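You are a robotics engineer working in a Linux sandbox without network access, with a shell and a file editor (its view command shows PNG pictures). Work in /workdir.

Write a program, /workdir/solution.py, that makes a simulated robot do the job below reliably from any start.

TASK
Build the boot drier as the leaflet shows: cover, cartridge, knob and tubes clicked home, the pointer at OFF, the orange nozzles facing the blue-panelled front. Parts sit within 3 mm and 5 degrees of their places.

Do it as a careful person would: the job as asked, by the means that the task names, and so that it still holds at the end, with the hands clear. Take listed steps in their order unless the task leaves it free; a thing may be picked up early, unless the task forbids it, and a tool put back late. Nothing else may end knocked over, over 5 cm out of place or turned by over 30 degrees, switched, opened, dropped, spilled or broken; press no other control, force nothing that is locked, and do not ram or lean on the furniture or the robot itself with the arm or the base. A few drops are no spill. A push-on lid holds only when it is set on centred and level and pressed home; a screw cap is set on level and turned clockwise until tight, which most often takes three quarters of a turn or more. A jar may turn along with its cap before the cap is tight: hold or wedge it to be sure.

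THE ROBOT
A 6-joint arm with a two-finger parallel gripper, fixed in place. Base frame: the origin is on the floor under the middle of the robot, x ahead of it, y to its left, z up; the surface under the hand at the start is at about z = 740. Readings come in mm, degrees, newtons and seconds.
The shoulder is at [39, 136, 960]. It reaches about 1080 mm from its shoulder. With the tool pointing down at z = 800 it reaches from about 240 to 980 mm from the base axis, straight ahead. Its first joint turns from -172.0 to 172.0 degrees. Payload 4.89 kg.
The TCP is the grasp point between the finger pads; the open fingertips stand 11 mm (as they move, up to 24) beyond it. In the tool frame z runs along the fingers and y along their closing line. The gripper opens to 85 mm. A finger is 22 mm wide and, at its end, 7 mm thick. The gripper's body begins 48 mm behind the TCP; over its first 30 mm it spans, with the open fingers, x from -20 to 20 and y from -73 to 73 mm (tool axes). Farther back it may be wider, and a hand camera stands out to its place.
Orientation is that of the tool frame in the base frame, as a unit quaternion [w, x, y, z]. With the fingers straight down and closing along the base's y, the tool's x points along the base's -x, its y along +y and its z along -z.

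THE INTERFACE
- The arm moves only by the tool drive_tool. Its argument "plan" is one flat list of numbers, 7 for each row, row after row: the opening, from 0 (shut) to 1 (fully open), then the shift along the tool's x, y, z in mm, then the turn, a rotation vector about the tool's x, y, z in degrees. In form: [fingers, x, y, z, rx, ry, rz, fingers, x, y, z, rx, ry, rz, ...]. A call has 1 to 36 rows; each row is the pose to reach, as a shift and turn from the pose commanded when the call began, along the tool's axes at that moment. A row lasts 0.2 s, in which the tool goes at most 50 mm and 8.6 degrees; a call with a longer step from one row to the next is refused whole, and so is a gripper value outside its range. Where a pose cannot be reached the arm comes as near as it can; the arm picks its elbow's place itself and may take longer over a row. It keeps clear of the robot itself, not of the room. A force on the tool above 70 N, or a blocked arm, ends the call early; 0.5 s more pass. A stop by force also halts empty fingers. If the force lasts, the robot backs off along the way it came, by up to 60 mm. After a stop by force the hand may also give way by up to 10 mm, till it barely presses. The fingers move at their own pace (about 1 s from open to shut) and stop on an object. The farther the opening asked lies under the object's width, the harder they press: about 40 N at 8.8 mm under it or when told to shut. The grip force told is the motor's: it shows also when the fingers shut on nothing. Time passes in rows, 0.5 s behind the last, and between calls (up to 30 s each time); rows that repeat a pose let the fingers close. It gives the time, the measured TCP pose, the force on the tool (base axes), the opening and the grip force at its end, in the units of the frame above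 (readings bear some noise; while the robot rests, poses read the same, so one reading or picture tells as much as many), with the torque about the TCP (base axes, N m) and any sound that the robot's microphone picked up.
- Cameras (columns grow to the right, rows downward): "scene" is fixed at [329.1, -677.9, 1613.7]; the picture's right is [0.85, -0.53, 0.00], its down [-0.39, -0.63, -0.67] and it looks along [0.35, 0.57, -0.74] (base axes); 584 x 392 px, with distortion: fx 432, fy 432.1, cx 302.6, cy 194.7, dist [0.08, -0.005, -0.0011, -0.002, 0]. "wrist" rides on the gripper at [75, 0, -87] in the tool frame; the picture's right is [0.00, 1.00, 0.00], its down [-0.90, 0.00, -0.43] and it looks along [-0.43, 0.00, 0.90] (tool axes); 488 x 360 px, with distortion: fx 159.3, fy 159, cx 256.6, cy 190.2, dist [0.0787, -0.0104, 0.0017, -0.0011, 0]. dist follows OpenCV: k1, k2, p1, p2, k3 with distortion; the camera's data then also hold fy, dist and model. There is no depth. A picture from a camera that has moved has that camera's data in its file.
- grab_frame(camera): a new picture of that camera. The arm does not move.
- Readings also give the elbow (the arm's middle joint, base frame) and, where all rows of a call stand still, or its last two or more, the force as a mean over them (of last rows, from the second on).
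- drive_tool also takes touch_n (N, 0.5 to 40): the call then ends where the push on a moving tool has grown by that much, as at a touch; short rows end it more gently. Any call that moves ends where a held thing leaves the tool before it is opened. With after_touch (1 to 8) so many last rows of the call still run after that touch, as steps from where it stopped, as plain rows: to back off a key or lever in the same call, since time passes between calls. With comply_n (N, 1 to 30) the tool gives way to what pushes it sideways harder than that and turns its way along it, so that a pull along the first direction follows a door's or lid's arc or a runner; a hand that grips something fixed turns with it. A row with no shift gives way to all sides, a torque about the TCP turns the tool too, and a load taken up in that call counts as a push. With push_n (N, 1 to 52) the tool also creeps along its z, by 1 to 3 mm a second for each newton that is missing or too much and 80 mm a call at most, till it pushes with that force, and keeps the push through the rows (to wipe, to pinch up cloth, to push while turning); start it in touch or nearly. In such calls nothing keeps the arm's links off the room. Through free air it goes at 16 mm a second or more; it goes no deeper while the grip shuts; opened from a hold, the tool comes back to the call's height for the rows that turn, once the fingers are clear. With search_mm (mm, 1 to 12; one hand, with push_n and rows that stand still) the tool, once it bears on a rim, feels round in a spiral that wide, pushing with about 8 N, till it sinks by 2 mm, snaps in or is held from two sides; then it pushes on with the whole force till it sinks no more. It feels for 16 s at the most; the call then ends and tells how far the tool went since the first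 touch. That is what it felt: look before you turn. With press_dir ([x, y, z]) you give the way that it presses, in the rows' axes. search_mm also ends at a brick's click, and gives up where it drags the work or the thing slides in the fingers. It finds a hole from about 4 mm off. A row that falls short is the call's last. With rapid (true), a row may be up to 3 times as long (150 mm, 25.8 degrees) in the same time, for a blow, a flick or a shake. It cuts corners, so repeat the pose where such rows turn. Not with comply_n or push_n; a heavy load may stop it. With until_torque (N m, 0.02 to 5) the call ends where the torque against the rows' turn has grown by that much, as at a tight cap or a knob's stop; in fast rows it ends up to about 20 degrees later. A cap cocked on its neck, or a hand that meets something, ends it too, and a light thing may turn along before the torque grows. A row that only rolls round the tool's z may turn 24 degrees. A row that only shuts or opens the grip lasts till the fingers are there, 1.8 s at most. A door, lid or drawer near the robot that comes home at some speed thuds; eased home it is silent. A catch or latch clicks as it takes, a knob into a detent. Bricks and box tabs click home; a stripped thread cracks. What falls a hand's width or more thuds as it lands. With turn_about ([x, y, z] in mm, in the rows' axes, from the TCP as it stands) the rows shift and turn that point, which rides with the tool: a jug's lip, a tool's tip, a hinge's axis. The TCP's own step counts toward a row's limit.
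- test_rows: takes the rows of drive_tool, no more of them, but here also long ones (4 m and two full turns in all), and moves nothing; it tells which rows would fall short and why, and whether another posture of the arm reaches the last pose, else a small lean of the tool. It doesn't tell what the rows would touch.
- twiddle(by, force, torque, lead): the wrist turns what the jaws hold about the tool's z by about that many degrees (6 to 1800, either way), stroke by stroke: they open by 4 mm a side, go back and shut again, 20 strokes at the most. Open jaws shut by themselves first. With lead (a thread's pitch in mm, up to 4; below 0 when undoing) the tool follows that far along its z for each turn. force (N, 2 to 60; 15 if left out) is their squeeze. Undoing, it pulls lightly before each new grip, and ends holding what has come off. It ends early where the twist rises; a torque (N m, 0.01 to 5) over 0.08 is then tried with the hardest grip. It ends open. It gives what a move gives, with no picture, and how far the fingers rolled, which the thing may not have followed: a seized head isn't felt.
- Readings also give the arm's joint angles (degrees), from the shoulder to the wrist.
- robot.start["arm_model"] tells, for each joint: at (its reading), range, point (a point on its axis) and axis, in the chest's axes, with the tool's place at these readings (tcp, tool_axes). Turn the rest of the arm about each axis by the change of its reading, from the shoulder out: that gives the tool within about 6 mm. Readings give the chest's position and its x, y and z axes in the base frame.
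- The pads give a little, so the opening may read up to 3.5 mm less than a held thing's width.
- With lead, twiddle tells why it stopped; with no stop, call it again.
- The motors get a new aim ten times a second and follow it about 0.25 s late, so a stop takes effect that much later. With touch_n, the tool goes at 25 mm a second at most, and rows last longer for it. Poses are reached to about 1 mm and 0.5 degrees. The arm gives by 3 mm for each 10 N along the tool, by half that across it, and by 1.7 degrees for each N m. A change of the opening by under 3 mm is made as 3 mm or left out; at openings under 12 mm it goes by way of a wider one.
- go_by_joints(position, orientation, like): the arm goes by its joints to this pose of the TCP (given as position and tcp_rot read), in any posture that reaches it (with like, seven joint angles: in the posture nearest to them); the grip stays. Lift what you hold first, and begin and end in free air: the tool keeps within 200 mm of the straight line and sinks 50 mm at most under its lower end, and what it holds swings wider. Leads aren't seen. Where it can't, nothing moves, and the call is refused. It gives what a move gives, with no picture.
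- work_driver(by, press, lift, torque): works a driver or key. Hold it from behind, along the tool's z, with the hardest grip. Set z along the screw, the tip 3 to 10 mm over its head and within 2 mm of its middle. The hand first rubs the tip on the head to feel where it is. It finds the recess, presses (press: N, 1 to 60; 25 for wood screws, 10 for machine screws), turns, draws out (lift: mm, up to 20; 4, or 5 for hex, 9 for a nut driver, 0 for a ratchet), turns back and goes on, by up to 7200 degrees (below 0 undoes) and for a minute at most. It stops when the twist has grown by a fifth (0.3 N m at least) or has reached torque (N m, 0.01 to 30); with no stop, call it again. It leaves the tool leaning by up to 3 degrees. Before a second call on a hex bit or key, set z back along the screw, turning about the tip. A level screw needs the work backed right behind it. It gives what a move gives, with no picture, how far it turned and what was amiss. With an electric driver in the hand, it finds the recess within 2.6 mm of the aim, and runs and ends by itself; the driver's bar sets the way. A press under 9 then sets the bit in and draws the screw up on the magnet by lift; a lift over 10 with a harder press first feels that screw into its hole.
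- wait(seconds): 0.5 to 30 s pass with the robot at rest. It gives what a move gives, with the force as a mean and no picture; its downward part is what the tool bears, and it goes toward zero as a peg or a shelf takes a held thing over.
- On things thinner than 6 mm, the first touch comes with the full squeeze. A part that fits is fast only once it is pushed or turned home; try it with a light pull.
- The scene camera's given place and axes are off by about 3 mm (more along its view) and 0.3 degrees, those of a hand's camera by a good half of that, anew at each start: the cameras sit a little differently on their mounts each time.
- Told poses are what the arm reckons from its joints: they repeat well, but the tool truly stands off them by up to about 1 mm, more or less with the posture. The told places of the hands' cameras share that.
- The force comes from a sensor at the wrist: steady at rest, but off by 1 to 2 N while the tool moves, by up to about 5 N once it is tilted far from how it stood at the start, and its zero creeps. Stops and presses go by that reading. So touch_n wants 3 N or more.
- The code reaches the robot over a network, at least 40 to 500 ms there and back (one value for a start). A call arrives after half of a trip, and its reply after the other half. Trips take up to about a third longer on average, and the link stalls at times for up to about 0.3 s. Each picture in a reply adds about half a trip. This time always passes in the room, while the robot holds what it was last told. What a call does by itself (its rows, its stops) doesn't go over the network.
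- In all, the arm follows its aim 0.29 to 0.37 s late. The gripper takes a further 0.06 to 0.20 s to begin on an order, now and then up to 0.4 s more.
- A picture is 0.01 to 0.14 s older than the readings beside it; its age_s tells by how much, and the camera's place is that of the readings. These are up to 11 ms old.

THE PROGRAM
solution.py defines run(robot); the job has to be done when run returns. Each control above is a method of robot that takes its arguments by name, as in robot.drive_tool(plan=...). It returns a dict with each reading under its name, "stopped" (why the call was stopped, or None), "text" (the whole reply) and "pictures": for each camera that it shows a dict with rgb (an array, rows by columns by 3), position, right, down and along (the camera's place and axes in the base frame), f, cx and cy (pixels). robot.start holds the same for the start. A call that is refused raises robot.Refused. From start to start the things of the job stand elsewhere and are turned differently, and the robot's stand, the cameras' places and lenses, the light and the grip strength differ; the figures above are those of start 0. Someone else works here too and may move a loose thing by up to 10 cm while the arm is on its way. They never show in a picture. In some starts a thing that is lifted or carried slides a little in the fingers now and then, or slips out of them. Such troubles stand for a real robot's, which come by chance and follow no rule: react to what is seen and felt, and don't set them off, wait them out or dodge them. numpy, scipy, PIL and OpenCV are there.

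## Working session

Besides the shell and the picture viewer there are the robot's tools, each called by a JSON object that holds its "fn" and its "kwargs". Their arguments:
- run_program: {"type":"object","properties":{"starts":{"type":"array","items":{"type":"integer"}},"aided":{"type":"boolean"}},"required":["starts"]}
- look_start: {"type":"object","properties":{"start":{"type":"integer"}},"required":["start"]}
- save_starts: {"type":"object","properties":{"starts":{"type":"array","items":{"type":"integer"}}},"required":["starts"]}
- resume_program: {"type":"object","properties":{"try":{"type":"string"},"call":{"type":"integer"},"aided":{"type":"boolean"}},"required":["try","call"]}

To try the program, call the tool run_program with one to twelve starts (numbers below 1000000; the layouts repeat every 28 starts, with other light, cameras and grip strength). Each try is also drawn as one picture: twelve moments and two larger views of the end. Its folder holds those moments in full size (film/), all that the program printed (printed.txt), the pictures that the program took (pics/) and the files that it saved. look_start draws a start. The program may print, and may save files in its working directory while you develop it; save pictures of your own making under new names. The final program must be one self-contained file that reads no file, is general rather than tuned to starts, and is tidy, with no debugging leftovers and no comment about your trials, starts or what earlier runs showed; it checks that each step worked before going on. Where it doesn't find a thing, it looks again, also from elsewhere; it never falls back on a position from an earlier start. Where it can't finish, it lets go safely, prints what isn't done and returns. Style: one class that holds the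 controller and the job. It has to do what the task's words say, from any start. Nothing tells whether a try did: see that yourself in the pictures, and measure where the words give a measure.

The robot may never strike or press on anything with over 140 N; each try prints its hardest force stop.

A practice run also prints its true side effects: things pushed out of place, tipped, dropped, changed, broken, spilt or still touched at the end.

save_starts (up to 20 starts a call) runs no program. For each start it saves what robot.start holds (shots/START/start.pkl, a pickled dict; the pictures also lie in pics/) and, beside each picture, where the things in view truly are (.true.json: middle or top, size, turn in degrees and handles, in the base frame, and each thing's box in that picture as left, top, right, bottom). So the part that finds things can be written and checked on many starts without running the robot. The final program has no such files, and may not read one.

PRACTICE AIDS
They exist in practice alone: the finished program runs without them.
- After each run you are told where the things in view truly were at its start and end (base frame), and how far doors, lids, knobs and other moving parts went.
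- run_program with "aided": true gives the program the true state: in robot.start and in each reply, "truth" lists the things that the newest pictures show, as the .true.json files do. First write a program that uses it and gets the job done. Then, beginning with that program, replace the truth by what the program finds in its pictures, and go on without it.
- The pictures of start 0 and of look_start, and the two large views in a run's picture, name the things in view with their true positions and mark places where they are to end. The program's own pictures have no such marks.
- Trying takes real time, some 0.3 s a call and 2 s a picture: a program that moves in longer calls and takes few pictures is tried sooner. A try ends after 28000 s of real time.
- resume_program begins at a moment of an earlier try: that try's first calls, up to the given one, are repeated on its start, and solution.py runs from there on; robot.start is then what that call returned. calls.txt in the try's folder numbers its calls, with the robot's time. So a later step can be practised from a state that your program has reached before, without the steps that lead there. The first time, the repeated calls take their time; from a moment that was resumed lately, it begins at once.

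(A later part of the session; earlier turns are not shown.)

View /workdir/tmp/a.png

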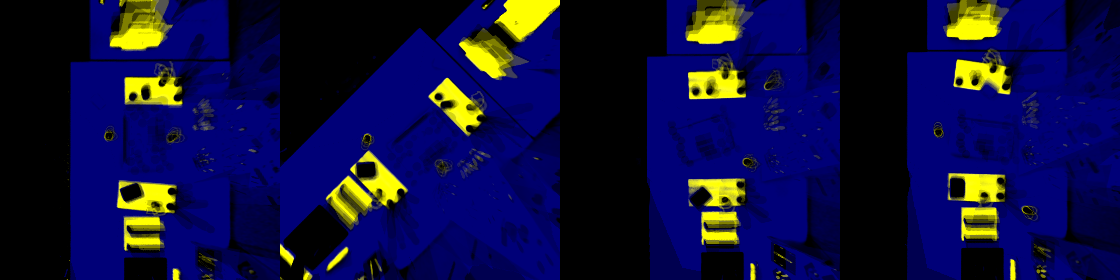

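{"fn": "run_program", "kwargs": {"starts": [18,1,3,22,20,5,9,12], "aided": true}}

```text
start 18: the program ran to its end; ended at 2208 s after 762 calls; force stops 1, the hardest at 70 N; side effects: none; picture: runs/015_start18/film.png
truly, at the start (base frame, mm): blower unit middle [566.0, -250.0, 783.0], turned -90.0 degrees; orange boot nozzle middle [585.0, 37.0, 788.0], turned -91.0 degrees; orange boot nozzle middle [633.0, -539.0, 788.0], turned -90.0 degrees; yellow glove cap middle [703.0, -264.0, 767.0], turned 103.0 degrees; yellow glove cap middle [380.0, -510.0, 767.0], turned 143.0 degrees; air filter middle [400.0, -234.0, 751.0], turned 140.0 degrees; long tube middle [677.0, 35.0, 822.0], turned -91.0 degrees; long tube middle [725.0, -539.0, 822.0], turned -90.0 degrees; short tube middle [676.0, -39.0, 792.0], turned -91.0 degrees; short tube middle [725.0, -465.0, 792.0], turned -90.0 degrees; blue filter cover middle [478.0, -9.0, 762.0], turned 58.0 degrees; green scent cartridge middle [570.0, -465.0, 771.0], turned -90.0 degrees; timer knob middle [509.0, -484.0, 758.0], turned 166.0 degrees; cover board middle [562.0, 0.0, 752.0], turned -91.0 degrees; blue side brush middle [550.0, 171.0, 773.0], turned -90.0 degrees; side brush board middle [550.0, 215.0, 755.0], turned -90.0 degrees
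truly, at the end (base frame, mm): blower unit middle [566.0, -250.0, 783.0], turned -90.0 degrees; orange boot nozzle middle [600.0, -146.0, 976.0], turned -89.0 degrees; orange boot nozzle middle [599.0, -356.0, 976.0], turned -89.0 degrees; yellow glove cap middle [515.0, -138.0, 904.0], turned -176.0 degrees; yellow glove cap middle [515.0, -361.0, 904.0], turned 127.0 degrees; air filter middle [610.0, -250.0, 817.0], turned 90.0 degrees; long tube middle [617.0, -145.0, 880.0], turned -93.0 degrees; long tube middle [617.0, -355.0, 880.0], turned -86.0 degrees; short tube middle [515.0, -362.0, 850.0], turned 34.0 degrees; short tube middle [515.0, -138.0, 850.0], turned 115.0 degrees; blue filter cover middle [610.0, -250.0, 820.0], turned 90.0 degrees; green scent cartridge middle [520.0, -214.0, 829.0], turned -73.0 degrees; timer knob middle [520.0, -286.0, 816.0], turned -87.0 degrees
The boot drier is built.

start 1: the program ran to its end; ended at 854 s after 328 calls; force stops 0; side effects: none; picture: runs/015_start1/film.png
truly, at the start (base frame, mm): blower unit middle [516.0, -500.0, 783.0], turned -134.0 degrees; orange boot nozzle middle [741.0, -326.0, 788.0], turned -135.0 degrees; orange boot nozzle middle [349.0, -758.0, 788.0], turned -135.0 degrees; yellow glove cap middle [376.0, -364.0, 767.0], turned -41.0 degrees; yellow glove cap middle [196.0, -462.0, 767.0], turned 72.0 degrees; air filter middle [296.0, -812.0, 751.0], turned 111.0 degrees; long tube middle [806.0, -391.0, 822.0], turned -135.0 degrees; long tube middle [414.0, -823.0, 822.0], turned -135.0 degrees; short tube middle [753.0, -444.0, 792.0], turned -135.0 degrees; short tube middle [467.0, -771.0, 792.0], turned -135.0 degrees; blue filter cover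 middle [628.0, -265.0, 762.0], turned -135.0 degrees; green scent cartridge middle [354.0, -676.0, 763.0], turned 33.0 degrees; timer knob middle [307.0, -612.0, 758.0], turned -135.0 degrees
truly, at the end (base frame, mm): blower unit middle [515.0, -499.0, 783.0], turned -134.0 degrees; orange boot nozzle middle [613.0, -449.0, 976.0], turned -134.0 degrees; orange boot nozzle middle [466.0, -599.0, 976.0], turned -134.0 degrees; yellow glove cap middle [557.0, -385.0, 904.0], turned -121.0 degrees; yellow glove cap middle [400.0, -545.0, 904.0], turned -165.0 degrees; air filter middle [547.0, -531.0, 817.0], turned 46.0 degrees; long tube middle [625.0, -460.0, 880.0], turned -163.0 degrees; long tube middle [478.0, -610.0, 880.0], turned -138.0 degrees; short tube middle [557.0, -384.0, 850.0], turned 59.0 degrees; short tube middle [400.0, -544.0, 850.0], turned -126.0 degrees; blue filter cover middle [546.0, -530.0, 820.0], turned -134.0 degrees; green scent cartridge middle [507.0, -442.0, 829.0], turned 83.0 degrees; timer knob middle [457.0, -493.0, 816.0], turned -138.0 degrees
The boot drier is built.

start 3: the program ran to its end; ended at 908 s after 373 calls; force stops 0; side effects: none; picture: runs/015_start3/film.png
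truly, at the start (base frame, mm): blower unit middle [644.0, -303.0, 783.0], turned -90.0 degrees; orange boot nozzle middle [696.0, 19.0, 788.0], turned -85.0 degrees; orange boot nozzle middle [733.0, -589.0, 788.0], turned -90.0 degrees; yellow glove cap middle [484.0, -325.0, 767.0], turned -166.0 degrees; yellow glove cap middle [791.0, -316.0, 767.0], turned -43.0 degrees; air filter middle [428.0, -494.0, 751.0], turned -134.0 degrees; long tube middle [788.0, 26.0, 822.0], turned -85.0 degrees; long tube middle [825.0, -589.0, 822.0], turned -90.0 degrees; short tube middle [794.0, -47.0, 792.0], turned -85.0 degrees; short tube middle [825.0, -515.0, 792.0], turned -90.0 degrees; blue filter cover middle [592.0, -44.0, 762.0], turned 160.0 degrees; green scent cartridge middle [662.0, -530.0, 763.0], turned 79.0 degrees; timer knob middle [600.0, -515.0, 758.0], turned -90.0 degrees; blue side brush middle [650.0, 121.0, 773.0], turned -90.0 degrees; blue side brush middle [650.0, 209.0, 773.0], turned -90.0 degrees; side brush board middle [650.0, 165.0, 755.0], turned -90.0 degrees
truly, at the end (base frame, mm): blower unit middle [643.0, -304.0, 783.0], turned -91.0 degrees; orange boot nozzle middle [678.0, -199.0, 976.0], turned -90.0 degrees; orange boot nozzle middle [677.0, -409.0, 976.0], turned -90.0 degrees; yellow glove cap middle [595.0, -191.0, 904.0], turned 167.0 degrees; yellow glove cap middle [592.0, -415.0, 904.0], turned 154.0 degrees; air filter middle [688.0, -304.0, 817.0], turned -91.0 degrees; long tube middle [696.0, -199.0, 880.0], turned -109.0 degrees; long tube middle [694.0, -409.0, 880.0], turned -94.0 degrees; short tube middle [594.0, -191.0, 850.0], turned -101.0 degrees; short tube middle [592.0, -415.0, 850.0], turned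 -160.0 degrees; blue filter cover middle [688.0, -304.0, 820.0], turned -91.0 degrees; green scent cartridge middle [599.0, -267.0, 829.0], turned 94.0 degrees; timer knob middle [597.0, -339.0, 816.0], turned -89.0 degrees
The boot drier is built.

start 22: the program ran to its end; ended at 814 s after 333 calls; force stops 0; side effects: none; picture: runs/015_start22/film.png
truly, at the start (base frame, mm): blower unit middle [526.0, 525.0, 783.0], turned -41.0 degrees; orange boot nozzle middle [307.0, 770.0, 788.0], turned -44.0 degrees; orange boot nozzle middle [758.0, 349.0, 788.0], turned -45.0 degrees; yellow glove cap middle [260.0, 515.0, 767.0], turned 31.0 degrees; yellow glove cap middle [618.0, 640.0, 767.0], turned 123.0 degrees; air filter middle [623.0, 144.0, 751.0], turned 14.0 degrees; long tube middle [372.0, 836.0, 822.0], turned -44.0 degrees; long tube middle [823.0, 414.0, 822.0], turned -45.0 degrees; short tube middle [425.0, 784.0, 792.0], turned -44.0 degrees; short tube middle [771.0, 467.0, 792.0], turned -45.0 degrees; blue filter cover middle [254.0, 667.0, 762.0], turned 175.0 degrees; green scent cartridge middle [651.0, 347.0, 763.0], turned 172.0 degrees; timer knob middle [612.0, 308.0, 758.0], turned -45.0 degrees; cover board middle [318.0, 728.0, 752.0], turned -44.0 degrees
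truly, at the end (base frame, mm): blower unit middle [532.0, 528.0, 783.0], turned -38.0 degrees; orange boot nozzle middle [471.0, 619.0, 976.0], turned -36.0 degrees; orange boot nozzle middle [637.0, 490.0, 976.0], turned -37.0 degrees; yellow glove cap middle [413.0, 557.0, 904.0], turned -57.0 degrees; yellow glove cap middle [590.0, 419.0, 904.0], turned 174.0 degrees; air filter middle [560.0, 563.0, 817.0], turned 142.0 degrees; long tube middle [481.0, 633.0, 880.0], turned -58.0 degrees; long tube middle [647.0, 504.0, 880.0], turned -26.0 degrees; short tube middle [413.0, 556.0, 850.0], turned -127.0 degrees; short tube middle [590.0, 419.0, 850.0], turned -40.0 degrees; blue filter cover middle [560.0, 563.0, 820.0], turned 142.0 degrees; green scent cartridge middle [476.0, 513.0, 829.0], turned 173.0 degrees; timer knob middle [533.0, 470.0, 816.0], turned -39.0 degrees
The boot drier is built.

start 20: the program ran to its end; ended at 680 s after 234 calls; force stops 0; side effects: none; picture: runs/015_start20/film.png
truly, at the start (base frame, mm): blower unit middle [716.0, -290.0, 783.0], turned -93.0 degrees; orange boot nozzle middle [611.0, -1.0, 788.0], turned -93.0 degrees; orange boot nozzle middle [622.0, -581.0, 788.0], turned -94.0 degrees; yellow glove cap middle [459.0, -359.0, 767.0], turned -25.0 degrees; yellow glove cap middle [665.0, -485.0, 775.0], turned -104.0 degrees; air filter middle [866.0, -612.0, 751.0], turned 66.0 degrees; long tube middle [704.0, -6.0, 822.0], turned -93.0 degrees; long tube middle [715.0, -587.0, 822.0], turned -94.0 degrees; short tube middle [700.0, -80.0, 792.0], turned -93.0 degrees; short tube middle [719.0, -513.0, 792.0], turned -94.0 degrees; blue filter cover middle [487.0, -33.0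, 762.0], turned -93.0 degrees; green scent cartridge middle [578.0, -507.0, 763.0], turned -86.0 degrees; timer knob middle [495.0, -499.0, 758.0], turned -94.0 degrees; cover board middle [587.0, -37.0, 752.0], turned -93.0 degrees; filter board middle [602.0, -543.0, 752.0], turned -94.0 degrees
truly, at the end (base frame, mm): blower unit middle [716.0, -290.0, 783.0], turned -93.0 degrees; orange boot nozzle middle [611.0, -1.0, 788.0], turned -93.0 degrees; orange boot nozzle middle [622.0, -581.0, 788.0], turned -94.0 degrees; yellow glove cap middle [459.0, -359.0, 767.0], turned -25.0 degrees; yellow glove cap middle [665.0, -485.0, 775.0], turned -104.0 degrees; air filter middle [760.0, -292.0, 817.0], turned 87.0 degrees; long tube middle [704.0, -6.0, 822.0], turned -93.0 degrees; long tube middle [715.0, -587.0, 822.0], turned -94.0 degrees; short tube middle [700.0, -80.0, 792.0], turned -93.0 degrees; short tube middle [719.0, -513.0, 792.0], turned -94.0 degrees; blue filter cover middle [760.0, -292.0, 820.0], turned -93.0 degrees; green scent cartridge middle [369.0, -240.0, 763.0], turned 70.0 degrees; timer knob middle [495.0, -499.0, 758.0], turned -94.0 degrees
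Stopping: the cartridge could not be fitted
Not done: cartridge, knob, long tube, long tube, nozzle, nozzle, short tube, short tube, cap, cap

start 5: the program ran to its end; ended at 868 s after 319 calls; force stops 0; side effects: none; picture: runs/015_start5/film.png
truly, at the start (base frame, mm): blower unit middle [532.0, -165.0, 783.0], turned 177.0 degrees; orange boot nozzle middle [564.0, 73.0, 788.0], turned -89.0 degrees; orange boot nozzle middle [604.0, -432.0, 788.0], turned -93.0 degrees; yellow glove cap middle [752.0, 43.0, 767.0], turned 36.0 degrees; yellow glove cap middle [351.0, -502.0, 767.0], turned 15.0 degrees; air filter middle [526.0, -474.0, 757.0], turned 90.0 degrees; long tube middle [657.0, 74.0, 822.0], turned -89.0 degrees; long tube middle [696.0, -436.0, 822.0], turned -93.0 degrees; short tube middle [657.0, 0.0, 792.0], turned -89.0 degrees; short tube middle [699.0, -362.0, 792.0], turned -93.0 degrees; blue filter cover middle [442.0, 35.0, 762.0], turned -89.0 degrees; green scent cartridge middle [545.0, -355.0, 771.0], turned -93.0 degrees; timer knob middle [475.0, -352.0, 758.0], turned -93.0 degrees; handle board middle [510.0, -680.0, 813.0], turned 0.0 degrees; long green panel middle [510.0, -720.0, 769.0], turned 0.0 degrees; long green panel middle [510.0, -760.0, 769.0], turned 0.0 degrees
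truly, at the end (base frame, mm): blower unit middle [533.0, -163.0, 783.0], turned 177.0 degrees; orange boot nozzle middle [426.0, -192.0, 976.0], turned 177.0 degrees; orange boot nozzle middle [636.0, -202.0, 976.0], turned 177.0 degrees; yellow glove cap middle [647.0, -117.0, 904.0], turned -36.0 degrees; yellow glove cap middle [424.0, -107.0, 904.0], turned 144.0 degrees; air filter middle [530.0, -208.0, 817.0], turned 177.0 degrees; long tube middle [426.0, -209.0, 880.0], turned -131.0 degrees; long tube middle [635.0, -219.0, 880.0], turned -83.0 degrees; short tube middle [647.0, -117.0, 850.0], turned -89.0 degrees; short tube middle [423.0, -107.0, 850.0], turned 142.0 degrees; blue filter cover middle [531.0, -207.0, 820.0], turned 177.0 degrees; green scent cartridge middle [571.0, -119.0, 829.0], turned -67.0 degrees; timer knob middle [499.0, -116.0, 816.0], turned 174.0 degrees; cover board middle [542.0, 36.0, 752.0], turned -89.0 degrees
The boot drier is built.

start 9: the program ran to its end; ended at 744 s after 307 calls; force stops 0; side effects: none; picture: runs/015_start9/film.png
truly, at the start (base frame, mm): blower unit middle [575.0, -318.0, 783.0], turned -175.0 degrees; orange boot nozzle middle [610.0, -77.0, 788.0], turned -92.0 degrees; orange boot nozzle middle [636.0, -633.0, 788.0], turned -92.0 degrees; yellow glove cap middle [796.0, -58.0, 767.0], turned -108.0 degrees; yellow glove cap middle [410.0, -647.0, 767.0], turned -64.0 degrees; air filter middle [348.0, -418.0, 751.0], turned -119.0 degrees; long tube middle [703.0, -80.0, 822.0], turned -92.0 degrees; long tube middle [728.0, -636.0, 822.0], turned -92.0 degrees; short tube middle [700.0, -154.0, 792.0], turned -92.0 degrees; short tube middle [731.0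, -562.0, 792.0], turned -92.0 degrees; blue filter cover middle [506.0, -121.0, 762.0], turned 116.0 degrees; green scent cartridge middle [566.0, -542.0, 763.0], turned 49.0 degrees; timer knob middle [506.0, -555.0, 758.0], turned -92.0 degrees; cover board middle [586.0, -113.0, 752.0], turned -92.0 degrees
truly, at the end (base frame, mm): blower unit middle [575.0, -318.0, 783.0], turned -175.0 degrees; orange boot nozzle middle [474.0, -362.0, 976.0], turned -174.0 degrees; orange boot nozzle middle [683.0, -342.0, 976.0], turned -175.0 degrees; yellow glove cap middle [682.0, -257.0, 904.0], turned -164.0 degrees; yellow glove cap middle [459.0, -279.0, 904.0], turned 44.0 degrees; air filter middle [579.0, -362.0, 817.0], turned -175.0 degrees; long tube middle [685.0, -359.0, 880.0], turned -110.0 degrees; long tube middle [476.0, -379.0, 880.0], turned -88.0 degrees; short tube middle [682.0, -257.0, 850.0], turned -99.0 degrees; short tube middle [459.0, -278.0, 850.0], turned -134.0 degrees; blue filter cover middle [580.0, -362.0, 820.0], turned -175.0 degrees; green scent cartridge middle [607.0, -269.0, 829.0], turned 108.0 degrees; timer knob middle [535.0, -276.0, 816.0], turned -178.0 degrees; cover board middle [586.0, -114.0, 752.0], turned -92.0 degrees; blue side brush middle [550.0, 71.0, 773.0], turned -90.0 degrees
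The boot drier is built.

start 12: the program ran to its end; ended at 542 s after 203 calls; force stops 0; side effects: none; picture: runs/015_start12/film.png
truly, at the start (base frame, mm): blower unit middle [470.0, -477.0, 783.0], turned -127.0 degrees; orange boot nozzle middle [775.0, -337.0, 788.0], turned -132.0 degrees; orange boot nozzle middle [349.0, -758.0, 788.0], turned -135.0 degrees; yellow glove cap middle [421.0, -202.0, 767.0], turned 148.0 degrees; yellow glove cap middle [326.0, -857.0, 767.0], turned 36.0 degrees; air filter middle [160.0, -725.0, 751.0], turned -113.0 degrees; long tube middle [843.0, -398.0, 822.0], turned -132.0 degrees; long tube middle [414.0, -823.0, 822.0], turned -135.0 degrees; short tube middle [794.0, -453.0, 792.0], turned -132.0 degrees; short tube middle [467.0, -771.0, 792.0], turned -135.0 degrees; blue filter cover middle [642.0, -290.0, 762.0], turned -90.0 degrees; green scent cartridge middle [339.0, -654.0, 763.0], turned -128.0 degrees; timer knob middle [308.0, -612.0, 758.0], turned -135.0 degrees; cover board middle [733.0, -349.0, 752.0], turned -132.0 degrees; blue side brush middle [793.0, -197.0, 773.0], turned -135.0 degrees
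truly, at the end (base frame, mm): blower unit middle [470.0, -477.0, 783.0], turned -127.0 degrees; orange boot nozzle middle [775.0, -337.0, 788.0], turned -132.0 degrees; orange boot nozzle middle [349.0, -758.0, 788.0], turned -135.0 degrees; yellow glove cap middle [421.0, -202.0, 767.0], turned 148.0 degrees; yellow glove cap middle [326.0, -857.0, 767.0], turned 36.0 degrees; air filter middle [505.0, -504.0, 817.0], turned -127.0 degrees; long tube middle [843.0, -398.0, 822.0], turned -132.0 degrees; long tube middle [414.0, -823.0, 822.0], turned -135.0 degrees; short tube middle [794.0, -453.0, 792.0], turned -132.0 degrees; short tube middle [467.0, -771.0, 792.0], turned -135.0 degrees; blue filter cover middle [506.0, -504.0, 820.0], turned -127.0 degrees; green scent cartridge middle [570.0, -98.0, 755.0], turned 146.0 degrees; timer knob middle [307.0, -612.0, 758.0], turned -135.0 degrees
Stopping: the cartridge could not be fitted
Not done: cartridge, knob, long tube, long tube, nozzle, nozzle, short tube, short tube, cap, cap
```

```bash
cd /workdir && wc -l src/*.py && ls runs | tail -20
```

```text
  249 src/1_shapes.py
  477 src/2_vision.py
   80 src/3_arm.py
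  633 src/4_job.py
   91 src/9_debug.py
 1530 total
010_start26
010_start3
011_start1
011_start18
012_start1
012_start18
013_start18
014_start0
014_start1
014_start18
014_start22
014_start3
015_start1
015_start12
015_start18
015_start20
015_start22
015_start3
015_start5
015_start9
```

```bash
cd /workdir && cat src/1_shapes.py
```

```text
"""Builds the boot drier: filter, cover, cartridge, knob, long tubes, nozzles, short tubes, caps.

Everything is found in the hand camera's pictures by fitting the parts' known shapes to them.
Lengths are in mm, angles in degrees, poses are 4 x 4 matrices in the robot's base frame.
"""
from types import SimpleNamespace as Record

import cv2
import numpy as np
from scipy import ndimage
from scipy.spatial import cKDTree
from scipy.spatial.transform import Rotation

X, Y, Z = np.eye(3)


# ---------------------------------------------------------------- poses and solids

def shift(*offset):
    pose = np.eye(4)
    pose[:3, 3] = np.hstack(offset)
    return pose


def turn(vector):
    pose = np.eye(4)
    pose[:3, :3] = cv2.Rodrigues(np.radians(np.asarray(vector, float)))[0]
    return pose


def inverse(pose):
    return np.linalg.inv(pose)


def carry(pose, points):
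    return np.asarray(points) @ pose[:3, :3].T + pose[:3, 3]


def rotation_of(pose):
    return Rotation.from_matrix(pose[..., :3, :3]).as_rotvec(degrees=True)


def angle_between(a, b):
    return np.degrees(np.arccos(np.clip(np.dot(a, b) / np.linalg.norm(a) / np.linalg.norm(b), -1, 1)))


def heading(vector):
    return np.degrees(np.arctan2(vector[1], vector[0]))


def wrap(angle):
    return (angle + 180) % 360 - 180


def ring(radius, z, x=0.0, y=0.0):
    a = np.arange(40) * np.pi / 20
    return np.c_[x + radius * np.cos(a), y + radius * np.sin(a), np.full(len(a), z)]


def oblong(length, width, z, x=0.0, y=0.0):
    return np.array([[x + i * length / 2, y + j * width / 2, z] for i in (-1, 1) for j in (-1, 1)])


def drum(radius, z0, z1, x=0.0, y=0.0):
    return Record(pose=shift(x, y, (z0 + z1) / 2), half=np.array([radius, (z1 - z0) / 2]))


def block(length, width, z0, z1, x=0.0, y=0.0):
    return Record(pose=shift(x, y, (z0 + z1) / 2), half=np.array([length, width, z1 - z0]) / 2)


def placed(solids, pose):
    return [Record(pose=pose @ s.pose, half=s.half) for s in solids]


def distance_to(solids, points):
    """Signed distance from each point to the nearest of the solids."""
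    points = np.asarray(points, float)
    flat = points.reshape(-1, 3)
    nearest = np.full(len(flat), 1e3)
    for solid in solids:
        q = (flat - solid.pose[:3, 3]) @ solid.pose[:3, :3]
        if len(solid.half) == 2:
            q = np.c_[np.hypot(q[:, 0], q[:, 1]), q[:, 2]]
        q = (np.abs(q) - solid.half).T
        nearest = np.minimum(nearest, np.sqrt((np.maximum(q, 0) ** 2).sum(0)) + np.minimum(q.max(0), 0))
    return nearest.reshape(points.shape[:-1])


# ---------------------------------------------------------------- the hand

OPEN = 85.0
PLAY = 16.0


def fingertip(opening):
    """How far the fingertips stand beyond the TCP."""
    return 57.15 * np.sqrt(1 - ((opening / 2 - 5) / 57.15) ** 2) - 31.9


def hand_outline(opening):
    """Convex pieces that cover what the hand's camera sees of the hand."""
    y, z = opening / 2, fingertip(opening)
    pad = [(y, z), (y + 8, z), (y, z - 40), (y + 15, z - 40), (y + 14, z - 18)]
    follower = [(y, z - 37), (y + 15, z - 36), (y + 27, z - 42), (y + 40, z - 75), (y, z - 55)]
    link = [(y - 1, z - 46), (y + 14, z - 42), (y + 42, z - 72), (y + 42, -95), (5, -95), (5, -80)]
    pieces = [np.array([(x, side * b, c) for b, c in profile for x in (-half, half)], float)
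              for profile, half in ((pad, 11.5), (follower, 14), (link, 20)) for side in (-1, 1)]
    return pieces + [np.vstack([oblong(60, 76, -58), oblong(78, 80, -95)])]


def hand_balls(opening):
    """Balls (x, y, z, radius) that fill the hand and wrist; the finger pads come first."""
    y, z = min(opening, OPEN) / 2, fingertip(min(opening, OPEN))
    balls = [(x, side * (y + 3.5), z - depth, 3.5)
             for depth in (3.5, 12, 22, 32) for x in (-8, 0, 8) for side in (-1, 1)]
    for side in (-1, 1):
        for x in (-7, 7):
            balls += [(x, side * (y + 7.5), z - 22, 6), (x, side * (y + 9), z - 34, 7),
                      (x, side * (y + 20), z - 49, 10), (x, side * (y + 26), z - 66, 10)]
        for x in (-12, 12):
            balls += [(x, side * (12.7 + k * (y - 5)), -81 + k * (z + 32), 8) for k in (0.3, 0.65, 1)]
        balls += [(0, side * (y / 2 + 32), -76, 21), (0, side * 24, -86, 24)]
    balls += [(0, 0, depth, 40) for depth in (-100, -135, -165, -200)] + [(0, 0, -74, 24)]
    balls += [(0, 0, -245, 52), (0, 0, -280, 48), (-44, 0, -95, 17), (-44, 0, -120, 17),
              (55, 0, -122, 14), (82, -12, -102, 22), (82, 12, -102, 22)]
    return np.array(balls, float)


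PAD_BALLS = 24


# ---------------------------------------------------------------- the kit

ALL_ROUND = range(0, 360, 15)


def outline(pieces, colour):
    """The edge of a thing of this colour that is made of these convex pieces."""
    return Record(hulls=[np.vstack(p) for p in pieces], window=False, colour=colour, sign=0, facing=None, sunk=-1.0)


def mark(hulls, sign, facing=Z):
    """The edge of a dark (sign 1) or bright (sign -1) patch that faces one way, seen through all of the hulls."""
    return Record(hulls=hulls, window=True, colour=None, sign=sign, facing=facing, sunk=-1.0)


def grips(centres, width, reaches, spins=(0,), flat=np.eye(4), worth=0.0):
    """Grips that close along y through the centres and come from any side round that line."""
    leans = [0, 10, 20, 30, 38, 45, 52, 60, 75, 90, 105, 120, 135, 150, 165]
    return [Record(pose=shift(centre) @ flat @ turn(Z * spin) @ turn(Y * (180 + lean))
                   @ shift(0, 0, reach - fingertip(width)),
                   width=width, cost=worth + 1.5 * i + 0.5 * (reaches[0] - reach))
            for i, centre in enumerate(centres) for reach in reaches for spin in spins
            for lean in leans + [180] + [-a for a in leans[1:]]]


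def shape(name, colour, pieces, solids, holds, rests, spins, marks=(), clicks=False, press_width=0.0):
    points = np.vstack([np.vstack(p) for p in pieces])
    low, high = points.min(0), points.max(0)
    grid = np.mgrid[[slice(a - 15, b + 15, 3) for a, b in zip(low, high)]].reshape(3, -1).T
    grid = np.random.default_rng(0).permutation(grid)
    depth = distance_to(solids, grid)
    core = grid[(depth < -3) & (depth > -9)][:70]
    usable = [g for g in holds if distance_to(solids, carry(g.pose, hand_balls(g.width)[PAD_BALLS:, :3])).min() > 4
              and distance_to(solids, carry(g.pose, hand_balls(g.width + PLAY)[:PAD_BALLS, :3])).min() > 6]
    presses = [shift(0, 0, high[2]) @ turn(Z * spin) @ turn(Y * (180 + lean))
               @ shift(10 * np.sign(lean), 0, -fingertip(press_width))
               for spin in ALL_ROUND for lean in (0, 10, -10, 20, -20, 30, -30)]
    return Record(name=name, colour=colour, points=points, solids=solids, height=high[2], core=core,
                  middle=(low + high) / 2, shell=grid[(depth > 7) & (depth < 14)][:110], grips=usable,
                  features=[outline(pieces, colour), *marks], rests=[turn(r) for r in rests],
                  symmetries=np.array([turn(Z * a) for a in np.arange(spins) * 360 / spins]),
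                  clicks=clicks, presses=np.array(presses), press_width=press_width)


ROUND_RESTS = ([0, 0, 0], [0, 90, 0], [0, 180, 0])
BOX_RESTS = ([0, 0, 0], [0, 180, 0], [0, 90, 0], [90, 0, 0])


def tube_shape(name, length):
    neck = length - 18
    return shape(name, "dark", [[ring(19, 0), ring(19, neck)], [ring(16, neck), ring(16, length)]],
                 [drum(19, 0, neck), drum(16, neck, length)],
                 grips([Z * (neck - 11), Z * (length / 2 - 10), Z * 12], 38, (11,)), ROUND_RESTS, 24,
                 [mark([ring(13.1, length)], 1)], clicks=True, press_width=22.0)


def nozzle_shape():
    stations = [(20.2, 0, 0, 0), (20.2, 0, 31, 5), (20, -6.5, 45, 30), (17.7, -19, 56.2, 54), (12.8, -51.7, 67.7, 74)]
    rings = [carry(shift(0, y, z) @ turn(X * a), ring(r, 0)) for r, y, z, a in stations]
    solids = []
    for (r0, y0, z0, _), (r1, y1, z1, _) in zip(stations, stations[1:]):
        pose = shift(0, y0, z0) @ turn(X * np.degrees(np.arctan2(y0 - y1, z1 - z0)))
        solids += placed([drum((r0 + r1) / 2, -4 * (z0 > 0), np.hypot(y1 - y0, z1 - z0))], pose)
    mouth = shift(0, *stations[-1][1:3]) @ turn(X * stations[-1][3])
    holds = (grips([Z * 32, Z * 20], 41, (10,), (90, 270))
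             + grips([Z * 9], 41, (9,), (0, 180), worth=4.0))
    return shape("nozzle", "orange", list(zip(rings, rings[1:])), solids, holds,
                 ([0, 0, 0], [0, 90, 0], [0, -90, 0]), 1, [mark([carry(mouth, ring(10.8, 0))], 1, mouth[:3, 2])])


def box_grips(length, width, height, level, reaches):
    ends = [[0, 0, level], [0, 0, height / 2]] + [[s * (length / 2 - 14), 0, height / 2] for s in (-1, 1)]
    holds = grips(ends, width, reaches, (0, 180))
    holds += grips([[0, s * (width / 2 - 14), height / 2] for s in (-1, 1)], height, reaches[:1], (0, 180),
                   turn(X * 90), worth=4.0)
    if length < OPEN - 10:
        holds += grips(ends[:2], length, reaches, (90, 270), worth=3.0)
    return holds


FILTER = shape("filter", "white", [[oblong(71.6, 43.6, 0), oblong(71.2, 43.2, 22)]], [block(72, 44, 0, 22)],
               box_grips(72, 44, 22, 14, (8, 4)), BOX_RESTS, 2, [mark([oblong(71, 43, 22)], 0)])
COVER = shape("cover", "blue", [[oblong(86, 58, 0), oblong(86, 58, 28)]], [block(86, 58, 0, 28)],
              box_grips(86, 58, 28, 18, (10,)), BOX_RESTS, 2,
              [mark([oblong(3.5, 38, 28, x)], 1) for x in (-30, 0, 30)], clicks=True)
CARTRIDGE = shape("cartridge", "green", [[ring(14, 0), ring(14, 34)], [ring(15.8, 34), ring(15.8, 46)]],
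                  [drum(14, 0, 34), drum(16, 34, 46)],
                  grips([Z * 40], 32, (16, 8)) + grips([Z * 14], 28, (10, 6), worth=5.0),
                  ([0, 0, 0], [0, 87, 0], [0, 180, 0]), 24, clicks=True)
KNOB = shape("knob", "dark", [[ring(17.8, 0), ring(17.8, 18.8)]], [drum(18, 0, 20)],
             grips([Z * 11], 36, (7, 2), ALL_ROUND), ROUND_RESTS, 1,
             [mark([oblong(3.3, 15.5, 20.4, 0, 9.75)], -1)], clicks=True)
CAP = shape("cap", "yellow", [[ring(20.4, 0), ring(20.4, 39.6), ring(18.2, 47), ring(13.5, 53), ring(9, 55)]],
            [drum(20.5, 0, 44), drum(15, 44, 55)], grips([Z * 29, Z * 12], 41, (11,)), ROUND_RESTS, 24)
LONG_TUBE = tube_shape("long tube", 148)
SHORT_TUBE = tube_shape("short tube", 88)
NOZZLE = nozzle_shape()

# The blower unit's frame: the origin lies on the table under its middle, y points to its back.
DECK = 66.0
BOARD = 8.0
TRAY, SCENT_SOCKET, SHAFT = (0, 45), (-36, -45), (36, -45)
REAR_SOCKETS = ((-105, 52), (105, 52))
FRONT_SOCKETS = ((-112, -50), (112, -50))
UNIT_SOLIDS = ([block(300, 186, 0, DECK), block(80, 52, DECK, 80, *TRAY), drum(18.5, DECK, 80, *SCENT_SOCKET),
                drum(3, DECK, 79, *SHAFT)] + [drum(24.5, DECK, 86, *s) for s in REAR_SOCKETS + FRONT_SOCKETS])
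DECK_EDGE = mark([oblong(297.5, 181.5, DECK)], 0)
OPENINGS = {s: mark([ring(19.1, DECK, *s), ring(19.3, 84.7, *s)], 1) for s in REAR_SOCKETS + FRONT_SOCKETS}
OPENINGS[TRAY] = mark([oblong(72.8, 44.8, DECK, *TRAY), oblong(73, 45, 78.7, *TRAY)], 1)
OPENINGS[SCENT_SOCKET] = mark([ring(14.2, 78.8, *SCENT_SOCKET)], 1)

# The leaflet's steps: the part, where it goes, the height of its foot there, how deep it is plugged in,
# and how far it is left to slide down by itself because its seat has no room for the fingers.
STEPS = [Record(kind=kind, pose=shift(*place, level), depth=depth, slide=slide) for kind, places, level, depth, slide in (
    (FILTER, [TRAY], DECK, 14, 9), (COVER, [TRAY], DECK, 14, 0), (CARTRIDGE, [SCENT_SOCKET], DECK, 14, 0),
    (KNOB, [SHAFT], DECK, 14, 0), (LONG_TUBE, REAR_SOCKETS, DECK, 20, 0), (NOZZLE, REAR_SOCKETS, DECK + 130, 18, 0),
    (SHORT_TUBE, FRONT_SOCKETS, DECK, 20, 0), (CAP, FRONT_SOCKETS, DECK + 70, 18, 0)) for place in places]
```

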